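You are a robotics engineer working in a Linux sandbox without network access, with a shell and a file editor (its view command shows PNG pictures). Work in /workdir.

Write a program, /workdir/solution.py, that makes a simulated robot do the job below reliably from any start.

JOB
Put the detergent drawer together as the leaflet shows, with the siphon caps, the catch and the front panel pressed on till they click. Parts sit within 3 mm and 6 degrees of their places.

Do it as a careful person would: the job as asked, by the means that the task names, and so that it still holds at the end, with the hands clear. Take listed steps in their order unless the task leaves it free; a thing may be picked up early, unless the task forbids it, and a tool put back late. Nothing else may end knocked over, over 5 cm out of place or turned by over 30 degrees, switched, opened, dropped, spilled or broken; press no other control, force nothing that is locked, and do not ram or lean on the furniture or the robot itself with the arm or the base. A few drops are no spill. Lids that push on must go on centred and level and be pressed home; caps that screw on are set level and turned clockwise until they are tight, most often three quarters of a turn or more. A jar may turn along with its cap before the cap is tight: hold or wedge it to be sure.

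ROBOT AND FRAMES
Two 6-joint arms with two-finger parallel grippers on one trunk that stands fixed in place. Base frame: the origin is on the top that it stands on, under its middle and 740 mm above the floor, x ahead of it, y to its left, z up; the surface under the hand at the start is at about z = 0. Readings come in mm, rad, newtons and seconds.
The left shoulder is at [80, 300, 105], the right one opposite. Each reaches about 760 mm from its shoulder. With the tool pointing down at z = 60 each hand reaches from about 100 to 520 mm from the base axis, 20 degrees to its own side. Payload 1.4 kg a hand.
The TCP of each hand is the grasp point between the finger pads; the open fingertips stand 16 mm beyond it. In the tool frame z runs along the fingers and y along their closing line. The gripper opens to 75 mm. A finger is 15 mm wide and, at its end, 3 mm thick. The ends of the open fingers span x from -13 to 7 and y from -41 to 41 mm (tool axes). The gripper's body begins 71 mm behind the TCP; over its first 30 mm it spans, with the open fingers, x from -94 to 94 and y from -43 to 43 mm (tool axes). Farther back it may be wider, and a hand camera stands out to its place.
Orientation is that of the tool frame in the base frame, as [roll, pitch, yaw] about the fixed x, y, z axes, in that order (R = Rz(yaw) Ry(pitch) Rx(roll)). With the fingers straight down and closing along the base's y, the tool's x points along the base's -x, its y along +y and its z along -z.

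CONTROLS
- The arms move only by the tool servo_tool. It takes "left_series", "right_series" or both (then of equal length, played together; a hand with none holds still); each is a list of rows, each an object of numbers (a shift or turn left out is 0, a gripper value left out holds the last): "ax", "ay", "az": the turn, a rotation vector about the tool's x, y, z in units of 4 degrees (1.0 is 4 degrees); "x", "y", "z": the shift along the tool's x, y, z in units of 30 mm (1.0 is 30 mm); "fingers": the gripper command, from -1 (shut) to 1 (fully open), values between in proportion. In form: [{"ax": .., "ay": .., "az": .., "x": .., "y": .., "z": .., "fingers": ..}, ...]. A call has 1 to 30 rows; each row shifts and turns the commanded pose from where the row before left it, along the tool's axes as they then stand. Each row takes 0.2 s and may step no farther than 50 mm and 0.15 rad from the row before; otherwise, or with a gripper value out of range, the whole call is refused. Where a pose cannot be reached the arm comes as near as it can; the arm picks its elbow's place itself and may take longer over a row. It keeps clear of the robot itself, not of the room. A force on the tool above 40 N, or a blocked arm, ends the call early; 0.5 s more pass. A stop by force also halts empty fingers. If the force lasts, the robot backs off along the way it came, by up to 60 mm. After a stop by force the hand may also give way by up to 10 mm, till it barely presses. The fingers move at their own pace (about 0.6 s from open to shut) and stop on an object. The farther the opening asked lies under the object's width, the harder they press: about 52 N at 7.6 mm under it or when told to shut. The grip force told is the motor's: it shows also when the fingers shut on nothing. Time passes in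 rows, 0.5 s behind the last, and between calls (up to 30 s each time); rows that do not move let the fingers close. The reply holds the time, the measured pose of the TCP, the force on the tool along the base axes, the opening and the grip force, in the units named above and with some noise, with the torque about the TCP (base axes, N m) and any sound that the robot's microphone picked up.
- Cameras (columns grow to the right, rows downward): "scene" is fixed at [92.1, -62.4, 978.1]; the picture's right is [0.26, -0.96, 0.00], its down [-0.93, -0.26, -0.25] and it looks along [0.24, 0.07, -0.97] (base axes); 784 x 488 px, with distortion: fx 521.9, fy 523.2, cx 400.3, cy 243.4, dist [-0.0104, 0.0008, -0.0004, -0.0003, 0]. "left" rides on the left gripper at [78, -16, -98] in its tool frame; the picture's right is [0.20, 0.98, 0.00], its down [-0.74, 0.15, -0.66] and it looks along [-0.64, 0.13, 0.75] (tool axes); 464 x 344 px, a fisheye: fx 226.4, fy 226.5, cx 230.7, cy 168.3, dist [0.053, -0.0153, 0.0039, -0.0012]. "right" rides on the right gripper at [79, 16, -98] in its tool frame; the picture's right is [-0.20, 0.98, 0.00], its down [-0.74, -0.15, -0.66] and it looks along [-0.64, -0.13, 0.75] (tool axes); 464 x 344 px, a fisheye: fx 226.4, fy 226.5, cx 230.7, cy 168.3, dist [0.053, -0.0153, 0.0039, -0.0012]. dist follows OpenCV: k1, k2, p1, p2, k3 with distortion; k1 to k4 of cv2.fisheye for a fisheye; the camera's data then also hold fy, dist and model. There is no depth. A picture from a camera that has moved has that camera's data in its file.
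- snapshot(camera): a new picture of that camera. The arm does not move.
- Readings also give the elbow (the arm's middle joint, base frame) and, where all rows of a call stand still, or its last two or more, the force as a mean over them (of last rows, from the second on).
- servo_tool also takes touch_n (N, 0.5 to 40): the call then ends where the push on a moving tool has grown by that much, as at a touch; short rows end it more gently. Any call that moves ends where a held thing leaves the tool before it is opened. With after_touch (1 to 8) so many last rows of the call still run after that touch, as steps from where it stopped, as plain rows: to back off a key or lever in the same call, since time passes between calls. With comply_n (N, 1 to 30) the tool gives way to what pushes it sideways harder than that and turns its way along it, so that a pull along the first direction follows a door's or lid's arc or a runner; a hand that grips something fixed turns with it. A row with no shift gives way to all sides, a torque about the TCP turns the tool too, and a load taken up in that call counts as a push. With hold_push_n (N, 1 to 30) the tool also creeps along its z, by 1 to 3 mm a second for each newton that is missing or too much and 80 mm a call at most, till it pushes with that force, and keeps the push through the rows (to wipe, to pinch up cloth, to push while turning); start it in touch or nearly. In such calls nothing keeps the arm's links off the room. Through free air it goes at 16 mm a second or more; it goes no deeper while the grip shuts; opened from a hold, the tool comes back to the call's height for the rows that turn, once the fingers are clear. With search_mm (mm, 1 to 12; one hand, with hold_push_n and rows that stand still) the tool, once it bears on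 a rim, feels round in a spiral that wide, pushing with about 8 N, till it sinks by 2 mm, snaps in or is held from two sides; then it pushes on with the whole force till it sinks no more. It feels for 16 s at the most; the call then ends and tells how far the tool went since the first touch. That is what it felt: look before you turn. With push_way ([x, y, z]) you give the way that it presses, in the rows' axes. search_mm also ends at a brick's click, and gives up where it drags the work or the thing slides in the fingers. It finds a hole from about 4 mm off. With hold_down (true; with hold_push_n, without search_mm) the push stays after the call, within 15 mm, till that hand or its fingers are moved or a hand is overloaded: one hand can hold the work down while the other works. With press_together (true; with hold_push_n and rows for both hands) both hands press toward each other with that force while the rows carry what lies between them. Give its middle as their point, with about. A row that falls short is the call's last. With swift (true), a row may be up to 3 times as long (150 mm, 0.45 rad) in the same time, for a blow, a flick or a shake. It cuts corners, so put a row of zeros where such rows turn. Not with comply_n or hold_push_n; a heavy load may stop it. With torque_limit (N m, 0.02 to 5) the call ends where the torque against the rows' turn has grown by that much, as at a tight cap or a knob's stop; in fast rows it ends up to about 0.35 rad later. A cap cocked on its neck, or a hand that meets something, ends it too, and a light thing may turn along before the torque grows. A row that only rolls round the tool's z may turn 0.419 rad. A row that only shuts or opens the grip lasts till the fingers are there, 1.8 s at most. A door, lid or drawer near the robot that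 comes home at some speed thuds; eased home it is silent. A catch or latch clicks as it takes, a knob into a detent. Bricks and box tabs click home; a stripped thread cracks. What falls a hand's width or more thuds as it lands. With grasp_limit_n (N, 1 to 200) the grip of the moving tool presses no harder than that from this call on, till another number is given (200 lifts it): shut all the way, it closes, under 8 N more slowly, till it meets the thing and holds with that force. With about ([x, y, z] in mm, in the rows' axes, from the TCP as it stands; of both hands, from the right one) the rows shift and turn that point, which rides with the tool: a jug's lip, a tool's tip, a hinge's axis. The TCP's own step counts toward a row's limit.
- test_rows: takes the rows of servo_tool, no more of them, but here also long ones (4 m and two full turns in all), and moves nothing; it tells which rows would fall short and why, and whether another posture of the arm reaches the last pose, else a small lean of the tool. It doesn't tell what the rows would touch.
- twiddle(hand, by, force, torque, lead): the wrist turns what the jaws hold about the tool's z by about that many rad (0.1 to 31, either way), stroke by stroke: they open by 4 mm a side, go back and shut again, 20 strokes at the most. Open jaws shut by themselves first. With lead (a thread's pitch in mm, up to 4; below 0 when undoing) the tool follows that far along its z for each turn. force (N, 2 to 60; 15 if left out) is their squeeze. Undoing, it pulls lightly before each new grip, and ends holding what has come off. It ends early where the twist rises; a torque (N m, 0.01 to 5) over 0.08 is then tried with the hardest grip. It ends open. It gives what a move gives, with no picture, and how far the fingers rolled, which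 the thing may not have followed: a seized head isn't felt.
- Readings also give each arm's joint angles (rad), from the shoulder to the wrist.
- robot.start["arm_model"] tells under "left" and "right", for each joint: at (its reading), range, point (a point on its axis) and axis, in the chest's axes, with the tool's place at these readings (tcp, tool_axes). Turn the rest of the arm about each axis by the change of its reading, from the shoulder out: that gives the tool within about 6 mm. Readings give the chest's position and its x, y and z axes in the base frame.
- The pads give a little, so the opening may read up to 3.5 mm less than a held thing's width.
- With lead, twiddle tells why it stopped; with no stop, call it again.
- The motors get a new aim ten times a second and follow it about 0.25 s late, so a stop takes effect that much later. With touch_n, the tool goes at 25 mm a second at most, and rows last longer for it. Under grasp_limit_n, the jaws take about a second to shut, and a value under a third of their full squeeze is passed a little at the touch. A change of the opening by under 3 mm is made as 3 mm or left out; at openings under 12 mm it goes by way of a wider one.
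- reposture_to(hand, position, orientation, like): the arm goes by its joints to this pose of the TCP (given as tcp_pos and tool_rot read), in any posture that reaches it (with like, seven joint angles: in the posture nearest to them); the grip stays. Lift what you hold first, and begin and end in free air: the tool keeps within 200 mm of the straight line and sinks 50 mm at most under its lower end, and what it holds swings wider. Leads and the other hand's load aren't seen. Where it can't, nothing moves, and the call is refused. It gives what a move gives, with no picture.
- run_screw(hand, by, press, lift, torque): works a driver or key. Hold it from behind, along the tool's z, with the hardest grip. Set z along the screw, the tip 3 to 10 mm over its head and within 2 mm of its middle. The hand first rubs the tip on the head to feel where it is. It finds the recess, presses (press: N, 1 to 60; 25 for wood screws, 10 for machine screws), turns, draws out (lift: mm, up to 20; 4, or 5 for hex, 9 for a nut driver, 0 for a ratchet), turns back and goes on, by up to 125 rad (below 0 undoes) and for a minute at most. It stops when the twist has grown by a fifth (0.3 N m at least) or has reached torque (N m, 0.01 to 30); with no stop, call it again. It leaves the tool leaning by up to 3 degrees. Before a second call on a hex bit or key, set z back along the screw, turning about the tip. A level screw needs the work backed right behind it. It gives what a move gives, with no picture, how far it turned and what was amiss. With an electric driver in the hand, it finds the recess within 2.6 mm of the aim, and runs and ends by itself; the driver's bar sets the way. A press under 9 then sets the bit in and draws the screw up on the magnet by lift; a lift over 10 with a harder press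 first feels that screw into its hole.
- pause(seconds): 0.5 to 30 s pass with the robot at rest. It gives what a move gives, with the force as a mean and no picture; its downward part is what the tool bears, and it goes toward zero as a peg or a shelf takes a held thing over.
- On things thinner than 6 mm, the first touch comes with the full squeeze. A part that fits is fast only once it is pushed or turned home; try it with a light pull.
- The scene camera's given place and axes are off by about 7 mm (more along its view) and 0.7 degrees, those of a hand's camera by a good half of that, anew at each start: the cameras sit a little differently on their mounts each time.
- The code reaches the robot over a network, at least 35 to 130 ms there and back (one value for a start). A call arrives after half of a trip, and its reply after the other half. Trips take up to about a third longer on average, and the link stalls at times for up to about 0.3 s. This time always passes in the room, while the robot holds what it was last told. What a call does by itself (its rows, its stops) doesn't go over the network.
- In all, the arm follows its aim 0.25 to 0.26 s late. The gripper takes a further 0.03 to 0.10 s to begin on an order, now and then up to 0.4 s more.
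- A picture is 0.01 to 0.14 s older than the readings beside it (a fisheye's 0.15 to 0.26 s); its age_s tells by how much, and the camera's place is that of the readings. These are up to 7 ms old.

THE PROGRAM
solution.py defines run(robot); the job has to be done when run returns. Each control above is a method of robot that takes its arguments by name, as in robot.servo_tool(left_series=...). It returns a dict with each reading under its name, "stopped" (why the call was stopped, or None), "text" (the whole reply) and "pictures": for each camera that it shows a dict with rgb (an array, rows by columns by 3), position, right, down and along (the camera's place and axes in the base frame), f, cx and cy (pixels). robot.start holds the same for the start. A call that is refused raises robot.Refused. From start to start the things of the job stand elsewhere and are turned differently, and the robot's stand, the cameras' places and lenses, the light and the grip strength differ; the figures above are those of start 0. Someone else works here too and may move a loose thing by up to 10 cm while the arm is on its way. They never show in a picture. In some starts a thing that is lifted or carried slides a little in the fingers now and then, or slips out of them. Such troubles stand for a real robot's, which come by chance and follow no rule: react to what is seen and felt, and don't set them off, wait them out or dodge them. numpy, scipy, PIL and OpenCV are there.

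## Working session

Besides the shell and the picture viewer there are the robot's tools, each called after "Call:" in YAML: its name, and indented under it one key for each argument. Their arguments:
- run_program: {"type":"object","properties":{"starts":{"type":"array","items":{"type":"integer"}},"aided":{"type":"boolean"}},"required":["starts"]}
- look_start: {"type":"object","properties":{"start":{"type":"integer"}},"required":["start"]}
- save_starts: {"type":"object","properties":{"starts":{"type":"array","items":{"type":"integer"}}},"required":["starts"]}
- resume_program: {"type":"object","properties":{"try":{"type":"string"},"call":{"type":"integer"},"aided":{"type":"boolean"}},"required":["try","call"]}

Start 0 reads:
time_s: 0.0
left_tcp_pos: [396.8, 295.0, 117.3]
left_tool_rot: [-3.133, -0.005, -3.137]
left_contact_force: [-0.5, -0.3, 0.5]
left_moment: [-0.02, -0.01, 0.0]
left_gripper_width: 75.2
left_finger_force: 0.1
left_joint angles: [0.009, 0.431, 0.0, 1.33, 1.386, 1.562, 0.014]
left_elbow: [190.0, 299.0, 344.9]
right_tcp_pos: [396.9, -294.0, 125.1]
right_tool_rot: [3.128, -0.012, 3.135]
right_contact_force: [0.0, -0.1, 0.0]
right_moment: [-0.01, -0.01, -0.01]
right_gripper_width: 75.2
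right_finger_force: 0.2
right_joint angles: [0.009, 0.442, 0.0, 1.286, 1.426, 1.557, 0.016]
right_elbow: [193.1, -299.1, 343.8]
chest position: [0.1, 0.1, 104.9]
chest axes: [[1.0, 0.0, 0.0], [0.0, 1.0, 0.0], [0.0, 0.0, 1.0]]
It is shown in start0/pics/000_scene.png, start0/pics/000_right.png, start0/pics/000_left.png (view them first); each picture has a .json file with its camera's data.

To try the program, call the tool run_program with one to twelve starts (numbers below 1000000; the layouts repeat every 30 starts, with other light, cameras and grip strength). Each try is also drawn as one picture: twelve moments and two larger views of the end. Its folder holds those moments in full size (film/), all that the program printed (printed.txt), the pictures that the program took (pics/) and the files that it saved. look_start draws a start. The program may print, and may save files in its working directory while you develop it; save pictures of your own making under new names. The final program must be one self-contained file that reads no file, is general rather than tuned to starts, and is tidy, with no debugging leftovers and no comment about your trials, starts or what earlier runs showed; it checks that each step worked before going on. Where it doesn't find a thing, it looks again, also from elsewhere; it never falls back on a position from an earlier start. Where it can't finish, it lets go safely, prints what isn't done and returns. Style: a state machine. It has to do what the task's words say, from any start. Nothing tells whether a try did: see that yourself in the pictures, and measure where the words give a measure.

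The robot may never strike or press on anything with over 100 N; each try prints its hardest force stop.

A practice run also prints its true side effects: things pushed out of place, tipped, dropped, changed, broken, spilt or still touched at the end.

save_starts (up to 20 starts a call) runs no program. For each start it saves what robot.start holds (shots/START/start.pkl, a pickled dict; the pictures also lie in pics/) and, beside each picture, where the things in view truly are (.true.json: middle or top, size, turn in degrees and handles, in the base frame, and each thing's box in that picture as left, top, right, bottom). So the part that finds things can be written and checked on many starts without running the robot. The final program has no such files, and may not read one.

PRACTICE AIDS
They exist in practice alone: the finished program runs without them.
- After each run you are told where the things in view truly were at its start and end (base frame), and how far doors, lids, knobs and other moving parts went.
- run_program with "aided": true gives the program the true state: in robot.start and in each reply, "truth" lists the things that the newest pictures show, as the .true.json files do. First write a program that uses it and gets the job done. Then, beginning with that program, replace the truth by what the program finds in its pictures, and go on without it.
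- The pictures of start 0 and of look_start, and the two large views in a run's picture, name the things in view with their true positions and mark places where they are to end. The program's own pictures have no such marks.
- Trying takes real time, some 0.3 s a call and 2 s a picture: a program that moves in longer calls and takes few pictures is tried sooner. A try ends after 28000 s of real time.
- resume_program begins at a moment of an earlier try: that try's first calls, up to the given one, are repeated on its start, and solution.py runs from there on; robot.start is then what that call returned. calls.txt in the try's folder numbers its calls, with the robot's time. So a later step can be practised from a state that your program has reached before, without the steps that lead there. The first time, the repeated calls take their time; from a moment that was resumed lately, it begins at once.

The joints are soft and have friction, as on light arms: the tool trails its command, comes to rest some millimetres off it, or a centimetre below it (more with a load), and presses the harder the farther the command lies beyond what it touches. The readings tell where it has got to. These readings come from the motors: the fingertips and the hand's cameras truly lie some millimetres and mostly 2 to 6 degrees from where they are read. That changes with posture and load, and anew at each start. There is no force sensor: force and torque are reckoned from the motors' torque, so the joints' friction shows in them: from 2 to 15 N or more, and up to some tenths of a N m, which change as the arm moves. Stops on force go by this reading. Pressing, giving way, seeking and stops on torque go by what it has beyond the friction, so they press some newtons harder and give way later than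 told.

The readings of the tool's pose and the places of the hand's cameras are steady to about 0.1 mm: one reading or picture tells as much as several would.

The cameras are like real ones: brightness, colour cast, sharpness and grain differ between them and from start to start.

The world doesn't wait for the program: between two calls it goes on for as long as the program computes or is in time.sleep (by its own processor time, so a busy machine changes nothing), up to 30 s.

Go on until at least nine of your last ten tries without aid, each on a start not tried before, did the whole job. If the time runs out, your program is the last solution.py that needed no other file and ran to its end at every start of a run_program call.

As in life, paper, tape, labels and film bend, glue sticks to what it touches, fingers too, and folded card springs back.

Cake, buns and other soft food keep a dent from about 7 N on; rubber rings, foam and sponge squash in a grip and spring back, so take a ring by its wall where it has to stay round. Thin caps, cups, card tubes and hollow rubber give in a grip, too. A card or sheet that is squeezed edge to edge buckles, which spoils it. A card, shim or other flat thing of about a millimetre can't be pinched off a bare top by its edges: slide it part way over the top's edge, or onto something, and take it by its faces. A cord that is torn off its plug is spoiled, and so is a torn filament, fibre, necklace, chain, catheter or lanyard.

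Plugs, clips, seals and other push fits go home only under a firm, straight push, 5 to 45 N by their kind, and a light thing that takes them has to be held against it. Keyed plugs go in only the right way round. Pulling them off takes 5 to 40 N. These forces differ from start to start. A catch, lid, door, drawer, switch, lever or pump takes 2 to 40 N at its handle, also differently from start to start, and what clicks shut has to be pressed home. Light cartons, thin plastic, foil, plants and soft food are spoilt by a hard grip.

```bash
cd /workdir; ls -laR . | head -50; cat start0/pics/*.json; nproc; free -g; python3 -c "import cv2, numpy, scipy; print(cv2.__version__, numpy.__version__, scipy.__version__)"; pip list 2>/dev/null
```

```text
.:
total 16
drwxr-xr-x  4 agent agent 4096 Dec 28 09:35 .
drwxr-xr-x 22 root  root  4096 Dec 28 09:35 ..
drwxr-xr-x  2 agent agent 4096 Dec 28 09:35 pics
drwxr-xr-x  3 agent agent 4096 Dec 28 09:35 start0

./pics:
total 8
drwxr-xr-x 2 agent agent 4096 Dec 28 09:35 .
drwxr-xr-x 4 agent agent 4096 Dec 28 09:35 ..

./start0:
total 12
drwxr-xr-x 3 agent agent 4096 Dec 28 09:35 .
drwxr-xr-x 4 agent agent 4096 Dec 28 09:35 ..
drwxr-xr-x 2 agent agent 4096 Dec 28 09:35 pics

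./start0/pics:
total 1008
drwxr-xr-x 2 agent agent   4096 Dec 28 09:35 .
drwxr-xr-x 3 agent agent   4096 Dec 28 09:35 ..
-rw-r--r-- 1 agent agent    270 Jan  1  1970 000_left.json
-rw-r--r-- 1 agent agent 243917 Jan  1  1970 000_left.png
-rw-r--r-- 1 agent agent    272 Jan  1  1970 000_right.json
-rw-r--r-- 1 agent agent 195214 Jan  1  1970 000_right.png
-rw-r--r-- 1 agent agent    270 Jan  1  1970 000_scene.json
-rw-r--r-- 1 agent agent 566576 Jan  1  1970 000_scene.png
{"position": [320.0, 279.7, 215.4], "right": [-0.2092, 0.9779, -0.0073], "down": [0.7421, 0.1636, 0.6499], "along": [0.6368, 0.1306, -0.76], "f": 226.4, "cx": 230.7, "cy": 168.3, "fy": 226.5, "dist": [0.053, -0.0153, 0.0039, -0.0012], "model": "fisheye", "age_s": 0.177}{"position": [319.8, -278.7, 224.6], "right": [0.2099, 0.9777, 0.0109], "down": [0.7463, -0.1675, 0.6441], "along": [0.6316, -0.127, -0.7648], "f": 226.4, "cx": 230.7, "cy": 168.3, "fy": 226.5, "dist": [0.053, -0.0153, 0.0039, -0.0012], "model": "fisheye", "age_s": 0.185}{"position": [92.1, -62.4, 978.1], "right": [0.2645, -0.9644, 0.0], "down": [-0.9335, -0.256, -0.251], "along": [0.242, 0.0664, -0.968], "f": 521.9, "cx": 400.3, "cy": 243.4, "fy": 523.2, "dist": [-0.0104, 0.0008, -0.0004, -0.0003, 0], "model": "radial", "age_s": 0.095}2
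               total        used        free      shared  buff/cache   available
Mem:               3           0           3           0           0           3
Swap:              0           0           0
4.12.0 2.3.5 1.16.1
```

View /workdir/start0/pics/000_scene.png

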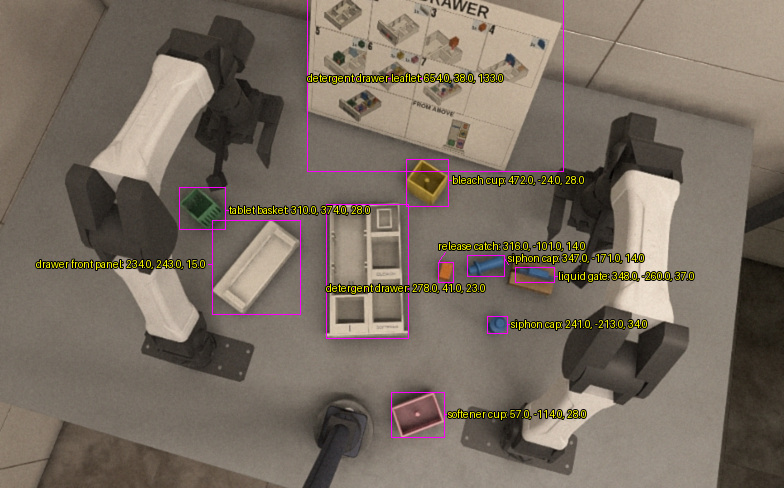

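View /workdir/start0/pics/000_right.png

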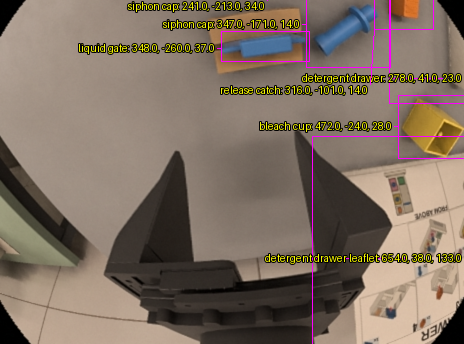

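View /workdir/start0/pics/000_left.png

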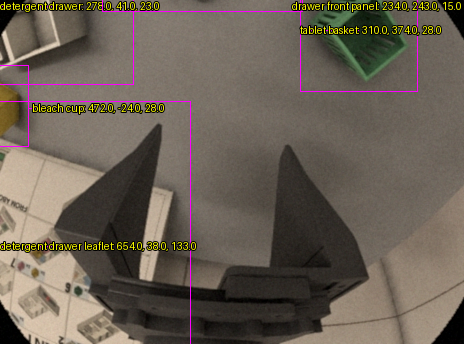

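Call:
save_starts:
  starts: [0,1,2,3,4,5,6,7,8,9,10,11,12,13,14,15,16,17,18,19]

```text
shots/0: start.pkl, pics/000_scene.true.json, pics/000_right.true.json, pics/000_left.true.json
shots/1: start.pkl, pics/000_scene.true.json, pics/000_right.true.json, pics/000_left.true.json
shots/2: start.pkl, pics/000_scene.true.json, pics/000_right.true.json, pics/000_left.true.json
shots/3: start.pkl, pics/000_scene.true.json, pics/000_right.true.json, pics/000_left.true.json
shots/4: start.pkl, pics/000_scene.true.json, pics/000_right.true.json, pics/000_left.true.json
shots/5: start.pkl, pics/000_scene.true.json, pics/000_right.true.json, pics/000_left.true.json
shots/6: start.pkl, pics/000_scene.true.json, pics/000_right.true.json, pics/000_left.true.json
shots/7: start.pkl, pics/000_scene.true.json, pics/000_right.true.json, pics/000_left.true.json
shots/8: start.pkl, pics/000_scene.true.json, pics/000_right.true.json, pics/000_left.true.json
shots/9: start.pkl, pics/000_scene.true.json, pics/000_right.true.json, pics/000_left.true.json
shots/10: start.pkl, pics/000_scene.true.json, pics/000_right.true.json, pics/000_left.true.json
shots/11: start.pkl, pics/000_scene.true.json, pics/000_right.true.json, pics/000_left.true.json
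shots/12: start.pkl, pics/000_scene.true.json, pics/000_right.true.json, pics/000_left.true.json
shots/13: start.pkl, pics/000_scene.true.json, pics/000_right.true.json, pics/000_left.true.json
shots/14: start.pkl, pics/000_scene.true.json, pics/000_right.true.json, pics/000_left.true.json
shots/15: start.pkl, pics/000_scene.true.json, pics/000_right.true.json, pics/000_left.true.json
shots/16: start.pkl, pics/000_scene.true.json, pics/000_right.true.json, pics/000_left.true.json
shots/17: start.pkl, pics/000_scene.true.json, pics/000_right.true.json, pics/000_left.true.json
shots/18: start.pkl, pics/000_scene.true.json, pics/000_right.true.json, pics/000_left.true.json
shots/19: start.pkl, pics/000_scene.true.json, pics/000_right.true.json, pics/000_left.true.json
```

Call:
look_start:
  start: 1

```text
time_s: 0.0
left_tcp_pos: [397.8, 294.0, 108.6]
left_tool_rot: [-3.128, -0.005, -3.136]
left_contact_force: [0.0, -0.1, -0.9]
left_moment: [-0.01, -0.02, 0.0]
left_gripper_width: 75.0
left_finger_force: 0.0
left_joint angles: [0.009, 0.433, 0.0, 1.363, 1.351, 1.557, 0.014]
left_elbow: [191.1, 299.1, 344.9]
right_tcp_pos: [397.3, -293.9, 124.6]
right_tool_rot: [3.129, -0.012, 3.135]
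right_contact_force: [-0.8, 0.6, -0.2]
right_moment: [-0.01, -0.02, 0.0]
right_gripper_width: 75.0
right_finger_force: 0.1
right_joint angles: [0.009, 0.442, 0.0, 1.288, 1.424, 1.559, 0.016]
right_elbow: [192.8, -299.0, 344.1]
chest position: [0.0, 0.2, 104.9]
chest axes: [[1.0, 0.0, 0.0], [0.0, 1.0, 0.0], [0.0, 0.0, 1.0]]
pictures: runs/002_start1/pics/000_scene.png, runs/002_start1/pics/000_right.png, runs/002_start1/pics/000_left.png
```

```bash
cd /workdir; ls -R shots/0; for f in shots/0/pics/*.true.json; do echo $f; cat $f; echo; done; python3 -c "
import pickle
d=pickle.load(open('shots/0/start.pkl','rb'))
for k,v in d.items():
    if k=='pictures':
        for c,p in v.items(): print(c,{a:(b if a!='rgb' else b.shape) for a,b in p.items()})
    else: print(k,v)
"
```

```text
shots/0:
pics
start.pkl

shots/0/pics:
000_left.json
000_left.png
000_left.true.json
000_right.json
000_right.png
000_right.true.json
000_scene.json
000_scene.png
000_scene.true.json
shots/0/pics/000_left.true.json
{"time_s": 0.0, "things": [{"name": "detergent drawer", "centre": [278.0, 41.0, 23.0], "size": [144.0, 240.0, 46.0], "yaw": -73.0, "tilt": 0, "foot_top_z": [0.0, 46.0], "box": [-30, -89, 133, 84]}, {"name": "softener cup", "centre": [57.0, -114.0, 28.0], "size": [50.0, 76.0, 56.0], "yaw": -145.0, "tilt": 0, "foot_top_z": [0.0, 56.0]}, {"name": "bleach cup", "centre": [472.0, -24.0, 28.0], "size": [50.0, 60.0, 56.0], "yaw": -19.0, "tilt": 0, "foot_top_z": [0.0, 56.0], "box": [-38, 65, 28, 146]}, {"name": "tablet basket", "centre": [310.0, 374.0, 28.0], "size": [50.0, 46.0, 56.0], "yaw": 64.0, "tilt": 0, "foot_top_z": [0.0, 56.0], "box": [300, -25, 417, 91]}, {"name": "liquid gate", "centre": [348.0, -260.0, 37.0], "size": [64.0, 12.0, 62.0], "yaw": -90.0, "tilt": 3, "foot_top_z": [6.0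, 68.0]}, {"name": "siphon cap", "centre": [241.0, -213.0, 34.0], "size": [30.0, 30.0, 67.0], "yaw": -108.0, "tilt": 0, "foot_top_z": [0.0, 67.0]}, {"name": "siphon cap", "centre": [347.0, -171.0, 14.0], "size": [30.0, 30.0, 67.0], "yaw": -56.0, "tilt": 86, "foot_top_z": [-3.0, 31.0]}, {"name": "release catch", "centre": [316.0, -101.0, 14.0], "size": [20.0, 30.0, 28.0], "yaw": -91.0, "tilt": 0, "foot_top_z": [0.0, 28.0]}, {"name": "drawer front panel", "centre": [234.0, 243.0, 15.0], "size": [170.0, 29.0, 72.0], "yaw": 159.0, "tilt": 90, "foot_top_z": [0.0, 29.0], "box": [102, -98, 302, 11]}, {"name": "detergent drawer leaflet", "centre": [654.0, 38.0, 133.0], "size": [420.0, 193.0, 265.0], "yaw": -93.0, "tilt": 0, "foot_top_z": [0.0, 265.0], "box": [-37, 101, 190, 393]}]}
shots/0/pics/000_right.true.json
{"time_s": 0.0, "things": [{"name": "detergent drawer", "centre": [278.0, 41.0, 23.0], "size": [144.0, 240.0, 46.0], "yaw": -73.0, "tilt": 0, "foot_top_z": [0.0, 46.0], "box": [389, -69, 495, 103]}, {"name": "softener cup", "centre": [57.0, -114.0, 28.0], "size": [50.0, 76.0, 56.0], "yaw": -145.0, "tilt": 0, "foot_top_z": [0.0, 56.0]}, {"name": "bleach cup", "centre": [472.0, -24.0, 28.0], "size": [50.0, 60.0, 56.0], "yaw": -19.0, "tilt": 0, "foot_top_z": [0.0, 56.0], "box": [398, 95, 465, 158]}, {"name": "tablet basket", "centre": [310.0, 374.0, 28.0], "size": [50.0, 46.0, 56.0], "yaw": 64.0, "tilt": 0, "foot_top_z": [0.0, 56.0]}, {"name": "liquid gate", "centre": [348.0, -260.0, 37.0], "size": [64.0, 12.0, 62.0], "yaw": -90.0, "tilt": 3, "foot_top_z": [6.0, 68.0], "box": [221, 31, 309, 61]}, {"name": "siphon cap", "centre": [241.0, -213.0, 34.0], "size": [30.0, 30.0, 67.0], "yaw": -108.0, "tilt": 0, "foot_top_z": [0.0, 67.0], "box": [271, -99, 343, -57]}, {"name": "siphon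 cap", "centre": [347.0, -171.0, 14.0], "size": [30.0, 30.0, 67.0], "yaw": -56.0, "tilt": 86, "foot_top_z": [-3.0, 31.0], "box": [306, -8, 390, 67]}, {"name": "release catch", "centre": [316.0, -101.0, 14.0], "size": [20.0, 30.0, 28.0], "yaw": -91.0, "tilt": 0, "foot_top_z": [0.0, 28.0], "box": [374, -26, 433, 29]}, {"name": "drawer front panel", "centre": [234.0, 243.0, 15.0], "size": [170.0, 29.0, 72.0], "yaw": 159.0, "tilt": 90, "foot_top_z": [0.0, 29.0]}, {"name": "detergent drawer leaflet", "centre": [654.0, 38.0, 133.0], "size": [420.0, 193.0, 265.0], "yaw": -93.0, "tilt": 0, "foot_top_z": [0.0, 265.0], "box": [312, 136, 499, 381]}]}
shots/0/pics/000_scene.true.json
{"time_s": 0.0, "things": [{"name": "detergent drawer", "centre": [278.0, 41.0, 23.0], "size": [144.0, 240.0, 46.0], "yaw": -73.0, "tilt": 0, "foot_top_z": [0.0, 46.0], "box": [326, 204, 408, 338]}, {"name": "softener cup", "centre": [57.0, -114.0, 28.0], "size": [50.0, 76.0, 56.0], "yaw": -145.0, "tilt": 0, "foot_top_z": [0.0, 56.0], "box": [391, 392, 444, 437]}, {"name": "bleach cup", "centre": [472.0, -24.0, 28.0], "size": [50.0, 60.0, 56.0], "yaw": -19.0, "tilt": 0, "foot_top_z": [0.0, 56.0], "box": [406, 159, 448, 206]}, {"name": "tablet basket", "centre": [310.0, 374.0, 28.0], "size": [50.0, 46.0, 56.0], "yaw": 64.0, "tilt": 0, "foot_top_z": [0.0, 56.0], "box": [179, 187, 225, 229]}, {"name": "liquid gate", "centre": [348.0, -260.0, 37.0], "size": [64.0, 12.0, 62.0], "yaw": -90.0, "tilt": 3, "foot_top_z": [6.0, 68.0], "box": [515, 267, 554, 282]}, {"name": "siphon cap", "centre": [241.0, -213.0, 34.0], "size": [30.0, 30.0, 67.0], "yaw": -108.0, "tilt": 0, "foot_top_z": [0.0, 67.0], "box": [487, 316, 507, 333]}, {"name": "siphon cap", "centre": [347.0, -171.0, 14.0], "size": [30.0, 30.0, 67.0], "yaw":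 -56.0, "tilt": 86, "foot_top_z": [-3.0, 31.0], "box": [467, 255, 504, 276]}, {"name": "release catch", "centre": [316.0, -101.0, 14.0], "size": [20.0, 30.0, 28.0], "yaw": -91.0, "tilt": 0, "foot_top_z": [0.0, 28.0], "box": [438, 262, 453, 282]}, {"name": "drawer front panel", "centre": [234.0, 243.0, 15.0], "size": [170.0, 29.0, 72.0], "yaw": 159.0, "tilt": 90, "foot_top_z": [0.0, 29.0], "box": [212, 220, 300, 314]}, {"name": "detergent drawer leaflet", "centre": [654.0, 38.0, 133.0], "size": [420.0, 193.0, 265.0], "yaw": -93.0, "tilt": 0, "foot_top_z": [0.0, 265.0], "box": [307, -9, 563, 171]}]}
stopped None
text time_s: 0.0
left_tcp_pos: [396.8, 295.0, 117.3]
left_tool_rot: [-3.133, -0.005, -3.137]
left_contact_force: [-0.5, -0.3, 0.5]
left_moment: [-0.02, -0.01, 0.0]
left_gripper_width: 75.2
left_finger_force: 0.1
left_joint angles: [0.009, 0.431, 0.0, 1.33, 1.386, 1.562, 0.014]
left_elbow: [190.0, 299.0, 344.9]
right_tcp_pos: [396.9, -294.0, 125.1]
right_tool_rot: [3.128, -0.012, 3.135]
right_contact_force: [0.0, -0.1, 0.0]
right_moment: [-0.01, -0.01, -0.01]
right_gripper_width: 75.2
right_finger_force: 0.2
right_joint angles: [0.009, 0.442, 0.0, 1.286, 1.426, 1.557, 0.016]
right_elbow: [193.1, -299.1, 343.8]
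chest position: [0.1, 0.1, 104.9]
chest axes: [[1.0, 0.0, 0.0], [0.0, 1.0, 0.0], [0.0, 0.0, 1.0]]
time_s 0.0
left_tcp_pos [396.8, 295.0, 117.3]
left_tool_rot [-3.133, -0.005, -3.137]
left_contact_force [-0.5, -0.3, 0.5]
left_moment [-0.02, -0.01, 0.0]
left_gripper_width 75.2
left_finger_force 0.1
left_joint angles [0.009, 0.431, 0.0, 1.33, 1.386, 1.562, 0.014]
left_elbow [190.0, 299.0, 344.9]
right_tcp_pos [396.9, -294.0, 125.1]
right_tool_rot [3.128, -0.012, 3.135]
right_contact_force [0.0, -0.1, 0.0]
right_moment [-0.01, -0.01, -0.01]
right_gripper_width 75.2
right_finger_force 0.2
right_joint angles [0.009, 0.442, 0.0, 1.286, 1.426, 1.557, 0.016]
right_elbow [193.1, -299.1, 343.8]
chest position [0.1, 0.1, 104.9]
chest axes [[1.0, 0.0, 0.0], [0.0, 1.0, 0.0], [0.0, 0.0, 1.0]]
scene {'position': array([ 92.1, -62.4, 978.1]), 'right': array([ 0.2645, -0.9644,  0.    ]), 'down': array([-0.9335, -0.256 , -0.251 ]), 'along': array([ 0.242 ,  0.0664, -0.968 ]), 'f': 521.9, 'cx': 400.3, 'cy': 243.4, 'fy': 523.2, 'dist': array([-0.0104,  0.0008, -0.0004, -0.0003,  0.    ]), 'model': 'radial', 'age_s': 0.095, 'rgb': (488, 784, 3)}
right {'position': array([ 319.8, -278.7,  224.6]), 'right': array([0.2099, 0.9777, 0.0109]), 'down': array([ 0.7463, -0.1675,  0.6441]), 'along': array([ 0.6316, -0.127 , -0.7648]), 'f': 226.4, 'cx': 230.7, 'cy': 168.3, 'fy': 226.5, 'dist': array([ 0.053 , -0.0153,  0.0039, -0.0012]), 'model': 'fisheye', 'age_s': 0.185, 'rgb': (344, 464, 3)}
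left {'position': array([320. , 279.7, 215.4]), 'right': array([-0.2092,  0.9779, -0.0073]), 'down': array([0.7421, 0.1636, 0.6499]), 'along': array([ 0.6368,  0.1306, -0.76  ]), 'f': 226.4, 'cx': 230.7, 'cy': 168.3, 'fy': 226.5, 'dist': array([ 0.053 , -0.0153,  0.0039, -0.0012]), 'model': 'fisheye', 'age_s': 0.177, 'rgb': (344, 464, 3)}
arm_model {'left': {'at': [0.00855, 0.43145, 0.0, 1.33064, 1.38544, 1.5612, 0.01449], 'range': [[-2.58309, 3.01942], [-1.53589, 2.05949], [0.0, 0.0], [0.03491, 3.05433], [-1.53589, 1.53589], [0.03491, 3.10669], [-2.05949, 2.05949]], 'point': [[60.0, 300.0, -40.9], [80.0, 299.8, 0.0], [80.0, 299.8, 0.0], [190.4, 298.9, 239.9], [442.3, 296.7, 252.2], [481.4, 296.4, 178.0], [441.7, 296.4, 142.9]], 'axis': [[0.0, 0.0, -1.0], [0.0086, 1.0, 0.0], [0.0, 0.0, 0.0], [0.0086, 1.0, 0.0], [0.0086, 1.0, 0.0], [0.9999, -0.0086, -0.0059], [0.006, 0.0095, 0.9999]], 'slides': [False, False, False, False, False, False, False], 'tcp': [396.9, 294.9, 12.2], 'tool_axes': [[-1.0, -0.0058, 0.006], [-0.0058, 0.9999, -0.0094], [-0.006, -0.0095, -0.9999]]}, 'right': {'at': [0.00838, 0.44104, 0.0, 1.28631, 1.42646, 1.55718, 0.01588], 'range': [[-2.58309, 3.01942], [-1.53589, 2.05949], [0.0, 0.0], [0.03491, 3.05433], [-1.53589, 1.53589], [0.03491, 3.10669], [-2.05949, 2.05949]], 'point': [[60.0, -300.0, -40.9], [80.0, -299.8, 0.0], [80.0, -299.8, 0.0], [192.7, -298.9, 238.8], [444.0, -296.7, 259.8], [482.6, -296.4, 185.3], [442.7, -296.3, 150.5]], 'axis': [[0.0, 0.0, 1.0], [-0.0085, 1.0, 0.0], [0.0, 0.0, 0.0], [-0.0085, 1.0, 0.0], [-0.0085, 1.0, 0.0], [-0.9999, -0.0085, 0.0123], [-0.0124, 0.0135, -0.9998]], 'slides': [False, False, False, False, False, False, False], 'tcp': [397.1, -294.2, 20.1], 'tool_axes': [[-0.9999, 0.0074, 0.0125], [0.0076, 0.9999, 0.0134], [-0.0124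, 0.0135, -0.9998]]}}
```

View /workdir/runs/002_start1/pics/000_scene.png

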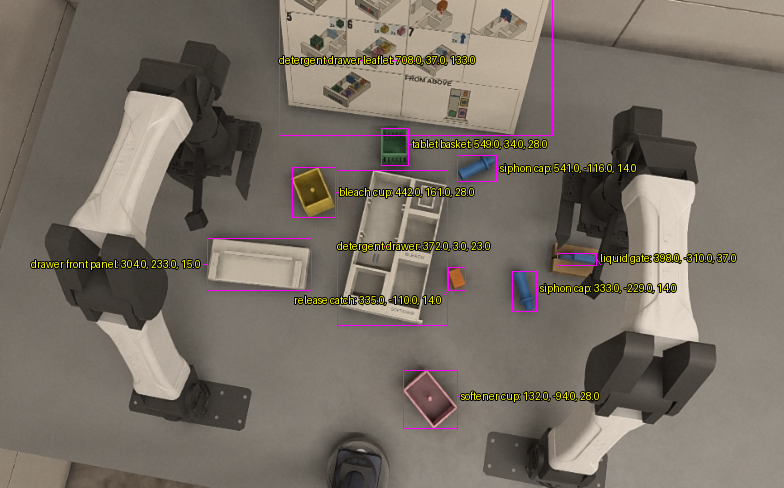

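Call:
save_starts:
  starts: [20,21,22,23,24,25,26,27,28,29]

```text
shots/20: start.pkl, pics/000_scene.true.json, pics/000_right.true.json, pics/000_left.true.json
shots/21: start.pkl, pics/000_scene.true.json, pics/000_right.true.json, pics/000_left.true.json
shots/22: start.pkl, pics/000_scene.true.json, pics/000_right.true.json, pics/000_left.true.json
shots/23: start.pkl, pics/000_scene.true.json, pics/000_right.true.json, pics/000_left.true.json
shots/24: start.pkl, pics/000_scene.true.json, pics/000_right.true.json, pics/000_left.true.json
shots/25: start.pkl, pics/000_scene.true.json, pics/000_right.true.json, pics/000_left.true.json
shots/26: start.pkl, pics/000_scene.true.json, pics/000_right.true.json, pics/000_left.true.json
shots/27: start.pkl, pics/000_scene.true.json, pics/000_right.true.json, pics/000_left.true.json
shots/28: start.pkl, pics/000_scene.true.json, pics/000_right.true.json, pics/000_left.true.json
shots/29: start.pkl, pics/000_scene.true.json, pics/000_right.true.json, pics/000_left.true.json
```

```bash
cd /workdir; mkdir -p dev view; cat > dev/mont.py <<'E'
import cv2,numpy as np,pickle,json
for g in range(5):
    ims=[]
    for s in range(g*6,g*6+6):
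        d=pickle.load(open(f'shots/{s}/start.pkl','rb'))
        im=d['pictures']['scene']['rgb'][:,:,::-1].copy()
        cv2.putText(im,str(s),(10,30),0,1,(0,0,255),2)
        ims.append(im)
    cv2.imwrite(f'view/m{g}.png',np.vstack([np.hstack(ims[i:i+2]) for i in (0,2,4)]))
for s in range(30):
    t=json.load(open(f'shots/{s}/pics/000_scene.true.json'))
    print(s,' | '.join(f"{x['name'].split()[-1][:4]} {x['centre'][0]:.0f},{x['centre'][1]:.0f} y{x['yaw']:.0f} t{x['tilt']}" for x in t['things']))
import collections
c=collections.Counter()
for s in range(30):
    t=json.load(open(f'shots/{s}/pics/000_scene.true.json'))
    for x in t['things']: c[(x['name'],tuple(x['size']))]+=1
print(c)
E
python3 dev/mont.py
```

```text
0 draw 278,41 y-73 t0 | cup 57,-114 y-145 t0 | cup 472,-24 y-19 t0 | bask 310,374 y64 t0 | gate 348,-260 y-90 t3 | cap 241,-213 y-108 t0 | cap 347,-171 y-56 t86 | catc 316,-101 y-91 t0 | pane 234,243 y159 t90 | leaf 654,38 y-93 t0
1 draw 372,3 y-93 t0 | cup 132,-94 y139 t0 | cup 442,161 y-57 t0 | bask 549,34 y9 t0 | gate 398,-310 y-90 t3 | cap 333,-229 y23 t86 | cap 541,-116 y125 t86 | catc 335,-110 y-61 t0 | pane 304,233 y94 t90 | leaf 708,37 y-88 t0
2 draw 342,124 y-90 t0 | cup 526,73 y-152 t0 | cup 358,366 y-31 t0 | bask 486,383 y35 t0 | gate 398,-160 y-90 t3 | cap 205,-109 y-62 t86 | cap 434,-57 y10 t86 | catc 424,6 y12 t90 | pane 224,270 y-2 t90 | leaf 696,153 y-92 t0
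3 draw 310,14 y-71 t0 | cup 300,-149 y117 t0 | cup 341,259 y-72 t0 | bask 531,207 y-55 t0 | gate 398,-310 y-90 t3 | cap 160,-153 y-93 t86 | cap 529,-91 y30 t86 | catc 527,-4 y-83 t0 | pane 246,224 y92 t90 | leaf 712,-42 y-90 t0
4 draw 347,60 y-98 t0 | cup 161,-123 y-139 t0 | cup 464,238 y-18 t0 | bask 556,384 y-63 t0 | gate 398,-210 y-90 t3 | cap 323,-177 y-158 t86 | cap 463,-141 y-79 t0 | catc 510,-20 y-162 t90 | pane 266,211 y6 t90 | leaf 670,53 y-83 t0
5 draw 282,110 y-90 t0 | cup 127,-23 y-55 t0 | cup 338,489 y89 t0 | bask 423,389 y-176 t0 | gate 348,-210 y-90 t3 | cap 159,-104 y-115 t0 | cap 276,-112 y-58 t0 | catc 332,-90 y-70 t0 | pane 321,316 y75 t90 | leaf 588,32 y-85 t0
6 draw 330,193 y-99 t0 | cup 543,-14 y-118 t0 | cup 393,356 y-177 t0 | bask 546,416 y98 t0 | gate 398,-110 y-90 t3 | cap 272,34 y-69 t0 | cap 541,114 y-121 t86 | catc 384,28 y-99 t0 | pane 296,456 y-103 t0 | leaf 710,165 y-91 t0
7 draw 338,124 y-115 t0 | cup 529,-113 y-17 t0 | cup 483,324 y125 t0 | bask 388,293 y-85 t0 | gate 398,-210 y-90 t3 | cap 333,-92 y-82 t0 | cap 457,-117 y-82 t0 | catc 402,-60 y-46 t90 | pane 219,373 y-30 t90 | leaf 689,29 y-89 t0
8 draw 357,-302 y-101 t0 | cup 140,-440 y176 t0 | cup 347,-146 y-99 t0 | bask 546,-98 y-49 t0 | gate 398,-610 y-90 t3 | cap 201,-534 y-88 t86 | cap 473,-448 y-80 t0 | catc 292,-443 y-114 t0 | pane 197,-90 y135 t90
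9 draw 315,-23 y-91 t0 | cup 516,41 y-145 t0 | cup 373,253 y-85 t0 | bask 149,182 y-45 t0 | gate 398,-310 y-90 t3 | cap 194,-182 y-96 t0 | cap 352,-228 y-67 t0 | catc 263,-130 y-70 t0 | pane 362,145 y170 t90 | leaf 707,22 y-90 t0
10 draw 266,41 y-83 t0 | cup 329,-123 y47 t0 | cup 496,89 y-63 t0 | bask 434,263 y104 t0 | gate 398,-310 y-90 t3 | cap 217,-228 y-112 t0 | cap 438,-221 y-134 t86 | catc 452,-52 y35 t90 | pane 298,280 y-67 t0 | leaf 669,-64 y-85 t0
11 draw 362,6 y-88 t0 | cup 535,-203 y155 t0 | cup 509,238 y-153 t0 | bask 416,146 y-27 t0 | gate 398,-310 y-90 t3 | cap 315,-287 y-127 t0 | cap 487,-109 y-95 t0 | catc 432,-162 y-83 t0 | pane 266,251 y64 t90 | leaf 700,22 y-89 t0
12 draw 316,167 y-88 t0 | cup 228,-3 y-44 t0 | cup 503,45 y7 t0 | bask 452,392 y-100 t0 | gate 398,-110 y-90 t3 | cap 350,-18 y-122 t0 | cap 422,-15 y-80 t86 | catc 320,51 y165 t90 | pane 207,377 y-42 t90 | leaf 689,178 y-86 t0
13 draw 375,-26 y83 t0 | cup 566,-292 y-127 t0 | cup 384,314 y-145 t0 | bask 104,98 y94 t0 | gate 398,-310 y-90 t3 | cap 172,-248 y-101 t86 | cap 489,-183 y-125 t0 | catc 411,-154 y55 t90 | pane 304,112 y-5 t90 | leaf 670,112 y-86 t0
14 draw 392,6 y-79 t0 | cup 172,-202 y9 t0 | cup 559,273 y63 t0 | bask 381,256 y-45 t0 | gate 398,-310 y-90 t3 | cap 271,-220 y-105 t0 | cap 523,-171 y3 t86 | catc 369,-124 y-30 t90 | pane 196,237 y-99 t0 | leaf 690,3 y-89 t0
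15 draw 315,155 y-97 t0 | cup 496,-23 y-2 t0 | cup 497,451 y-88 t0 | bask 355,288 y-93 t0 | gate 398,-160 y-90 t3 | cap 341,-147 y-86 t0 | cap 416,-34 y149 t86 | catc 487,168 y64 t90 | pane 315,368 y170 t90 | leaf 677,172 y-97 t0
16 draw 360,192 y-94 t0 | cup 504,-45 y70 t0 | cup 399,514 y-162 t0 | bask 418,390 y-91 t0 | gate 348,-110 y-90 t3 | cap 286,-73 y-39 t86 | cap 477,24 y-102 t0 | catc 408,-6 y112 t90 | pane 238,435 y74 t90 | leaf 621,253 y-90 t0
17 draw 227,69 y-115 t0 | cup 217,-124 y18 t0 | cup 453,237 y-106 t0 | bask 358,301 y-81 t0 | gate 298,-260 y-90 t3 | cap 109,-98 y104 t86 | cap 333,-146 y-79 t0 | catc 284,-102 y-94 t0 | pane 222,325 y-98 t0 | leaf 534,-86 y-96 t0
18 draw 357,-29 y85 t0 | cup 259,-187 y93 t0 | cup 397,202 y-66 t0 | bask 428,321 y84 t0 | gate 398,-310 y-90 t3 | cap 203,-297 y-90 t0 | cap 339,-173 y-107 t0 | catc 414,-139 y-103 t0 | pane 200,181 y110 t90 | leaf 714,128 y-90 t0
19 draw 361,28 y-101 t0 | cup 221,-270 y-147 t0 | cup 524,202 y-137 t0 | bask 372,207 y-60 t0 | gate 398,-310 y-90 t3 | cap 162,-173 y-97 t0 | cap 463,-230 y94 t86 | catc 333,-152 y-123 t0 | pane 219,224 y-77 t0 | leaf 702,2 y-91 t0
20 draw 328,93 y-66 t0 | cup 579,-204 y14 t0 | cup 523,253 y37 t0 | bask 411,438 y103 t0 | gate 398,-210 y-90 t3 | cap 295,-172 y-119 t0 | cap 343,-74 y-85 t0 | catc 508,-14 y-152 t90 | pane 346,279 y3 t90 | leaf 695,182 y-96 t0
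21 draw 326,-11 y-94 t0 | cup 183,-337 y96 t0 | cup 552,-164 y-77 t0 | bask 511,28 y-163 t0 | gate 398,-310 y-90 t3 | cap 302,-204 y86 t86 | cap 462,-214 y-64 t0 | catc 355,-129 y-147 t90 | pane 276,206 y-90 t90 | leaf 710,9 y-88 t0
22 draw 298,53 y-116 t0 | cup 218,-147 y-1 t0 | cup 273,287 y-96 t0 | bask 291,452 y-161 t0 | gate 398,-260 y-90 t3 | cap 326,-212 y-49 t86 | cap 438,-152 y-86 t0 | catc 303,-134 y40 t90 | pane 369,271 y-107 t0 | leaf 605,75 y-95 t0
23 draw 347,10 y-62 t0 | cup 547,-257 y106 t0 | cup 459,240 y-151 t0 | bask 109,165 y156 t0 | gate 398,-310 y-90 t3 | cap 231,-171 y35 t86 | cap 462,-230 y-90 t0 | catc 470,-145 y-63 t0 | pane 313,256 y-85 t0 | leaf 633,20 y-95 t0
24 draw 308,-7 y-85 t0 | cup 192,-214 y11 t0 | cup 542,180 y-18 t0 | bask 398,329 y-175 t0 | gate 398,-310 y-90 t3 | cap 255,-332 y-150 t86 | cap 495,-163 y-90 t0 | catc 265,-165 y-77 t0 | pane 365,193 y-170 t90 | leaf 704,-52 y-89 t0
25 draw 352,-15 y-90 t0 | cup 182,-195 y-122 t0 | cup 401,247 y40 t0 | bask 490,123 y-66 t0 | gate 398,-310 y-90 t3 | cap 290,-192 y-69 t0 | cap 534,-119 y-86 t0 | catc 423,-145 y-116 t90 | pane 230,155 y-31 t90 | leaf 686,-7 y-90 t0
26 draw 247,81 y-89 t0 | cup 254,-50 y120 t0 | cup 243,465 y-148 t0 | bask 482,272 y149 t0 | gate 348,-210 y-90 t3 | cap 255,-168 y-37 t86 | cap 482,-18 y69 t86 | catc 352,-74 y-103 t0 | pane 335,287 y32 t90 | leaf 642,179 y-93 t0
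27 draw 360,0 y-90 t0 | cup 182,-138 y-100 t0 | cup 463,207 y106 t0 | bask 564,325 y-90 t0 | gate 398,-310 y-90 t3 | cap 276,-193 y-100 t0 | cap 360,-235 y-174 t86 | catc 371,-125 y-90 t90 | pane 286,171 y-14 t90 | leaf 617,-96 y-93 t0
28 draw 369,101 y-89 t0 | cup 204,-209 y126 t0 | cup 490,-39 y-122 t0 | bask 350,423 y80 t0 | gate 398,-210 y-90 t3 | cap 323,-72 y-114 t0 | cap 527,-138 y-88 t86 | catc 402,-66 y-74 t0 | pane 225,272 y-1 t90 | leaf 709,30 y-89 t0
29 draw 353,-11 y-88 t0 | cup 164,-338 y90 t0 | cup 253,266 y-123 t0 | bask 363,248 y-125 t0 | gate 398,-310 y-90 t3 | cap 198,-240 y-114 t0 | cap 464,-161 y-65 t0 | catc 372,-180 y-73 t0 | pane 269,121 y4 t90 | leaf 619,-76 y-84 t0
Counter({('siphon cap', (30.0, 30.0, 67.0)): 60, ('detergent drawer', (144.0, 240.0, 46.0)): 30, ('softener cup', (50.0, 76.0, 56.0)): 30, ('bleach cup', (50.0, 60.0, 56.0)): 30, ('tablet basket', (50.0, 46.0, 56.0)): 30, ('liquid gate', (64.0, 12.0, 62.0)): 30, ('release catch', (20.0, 30.0, 28.0)): 30, ('drawer front panel', (170.0, 29.0, 72.0)): 30, ('detergent drawer leaflet', (420.0, 193.0, 265.0)): 29})
```

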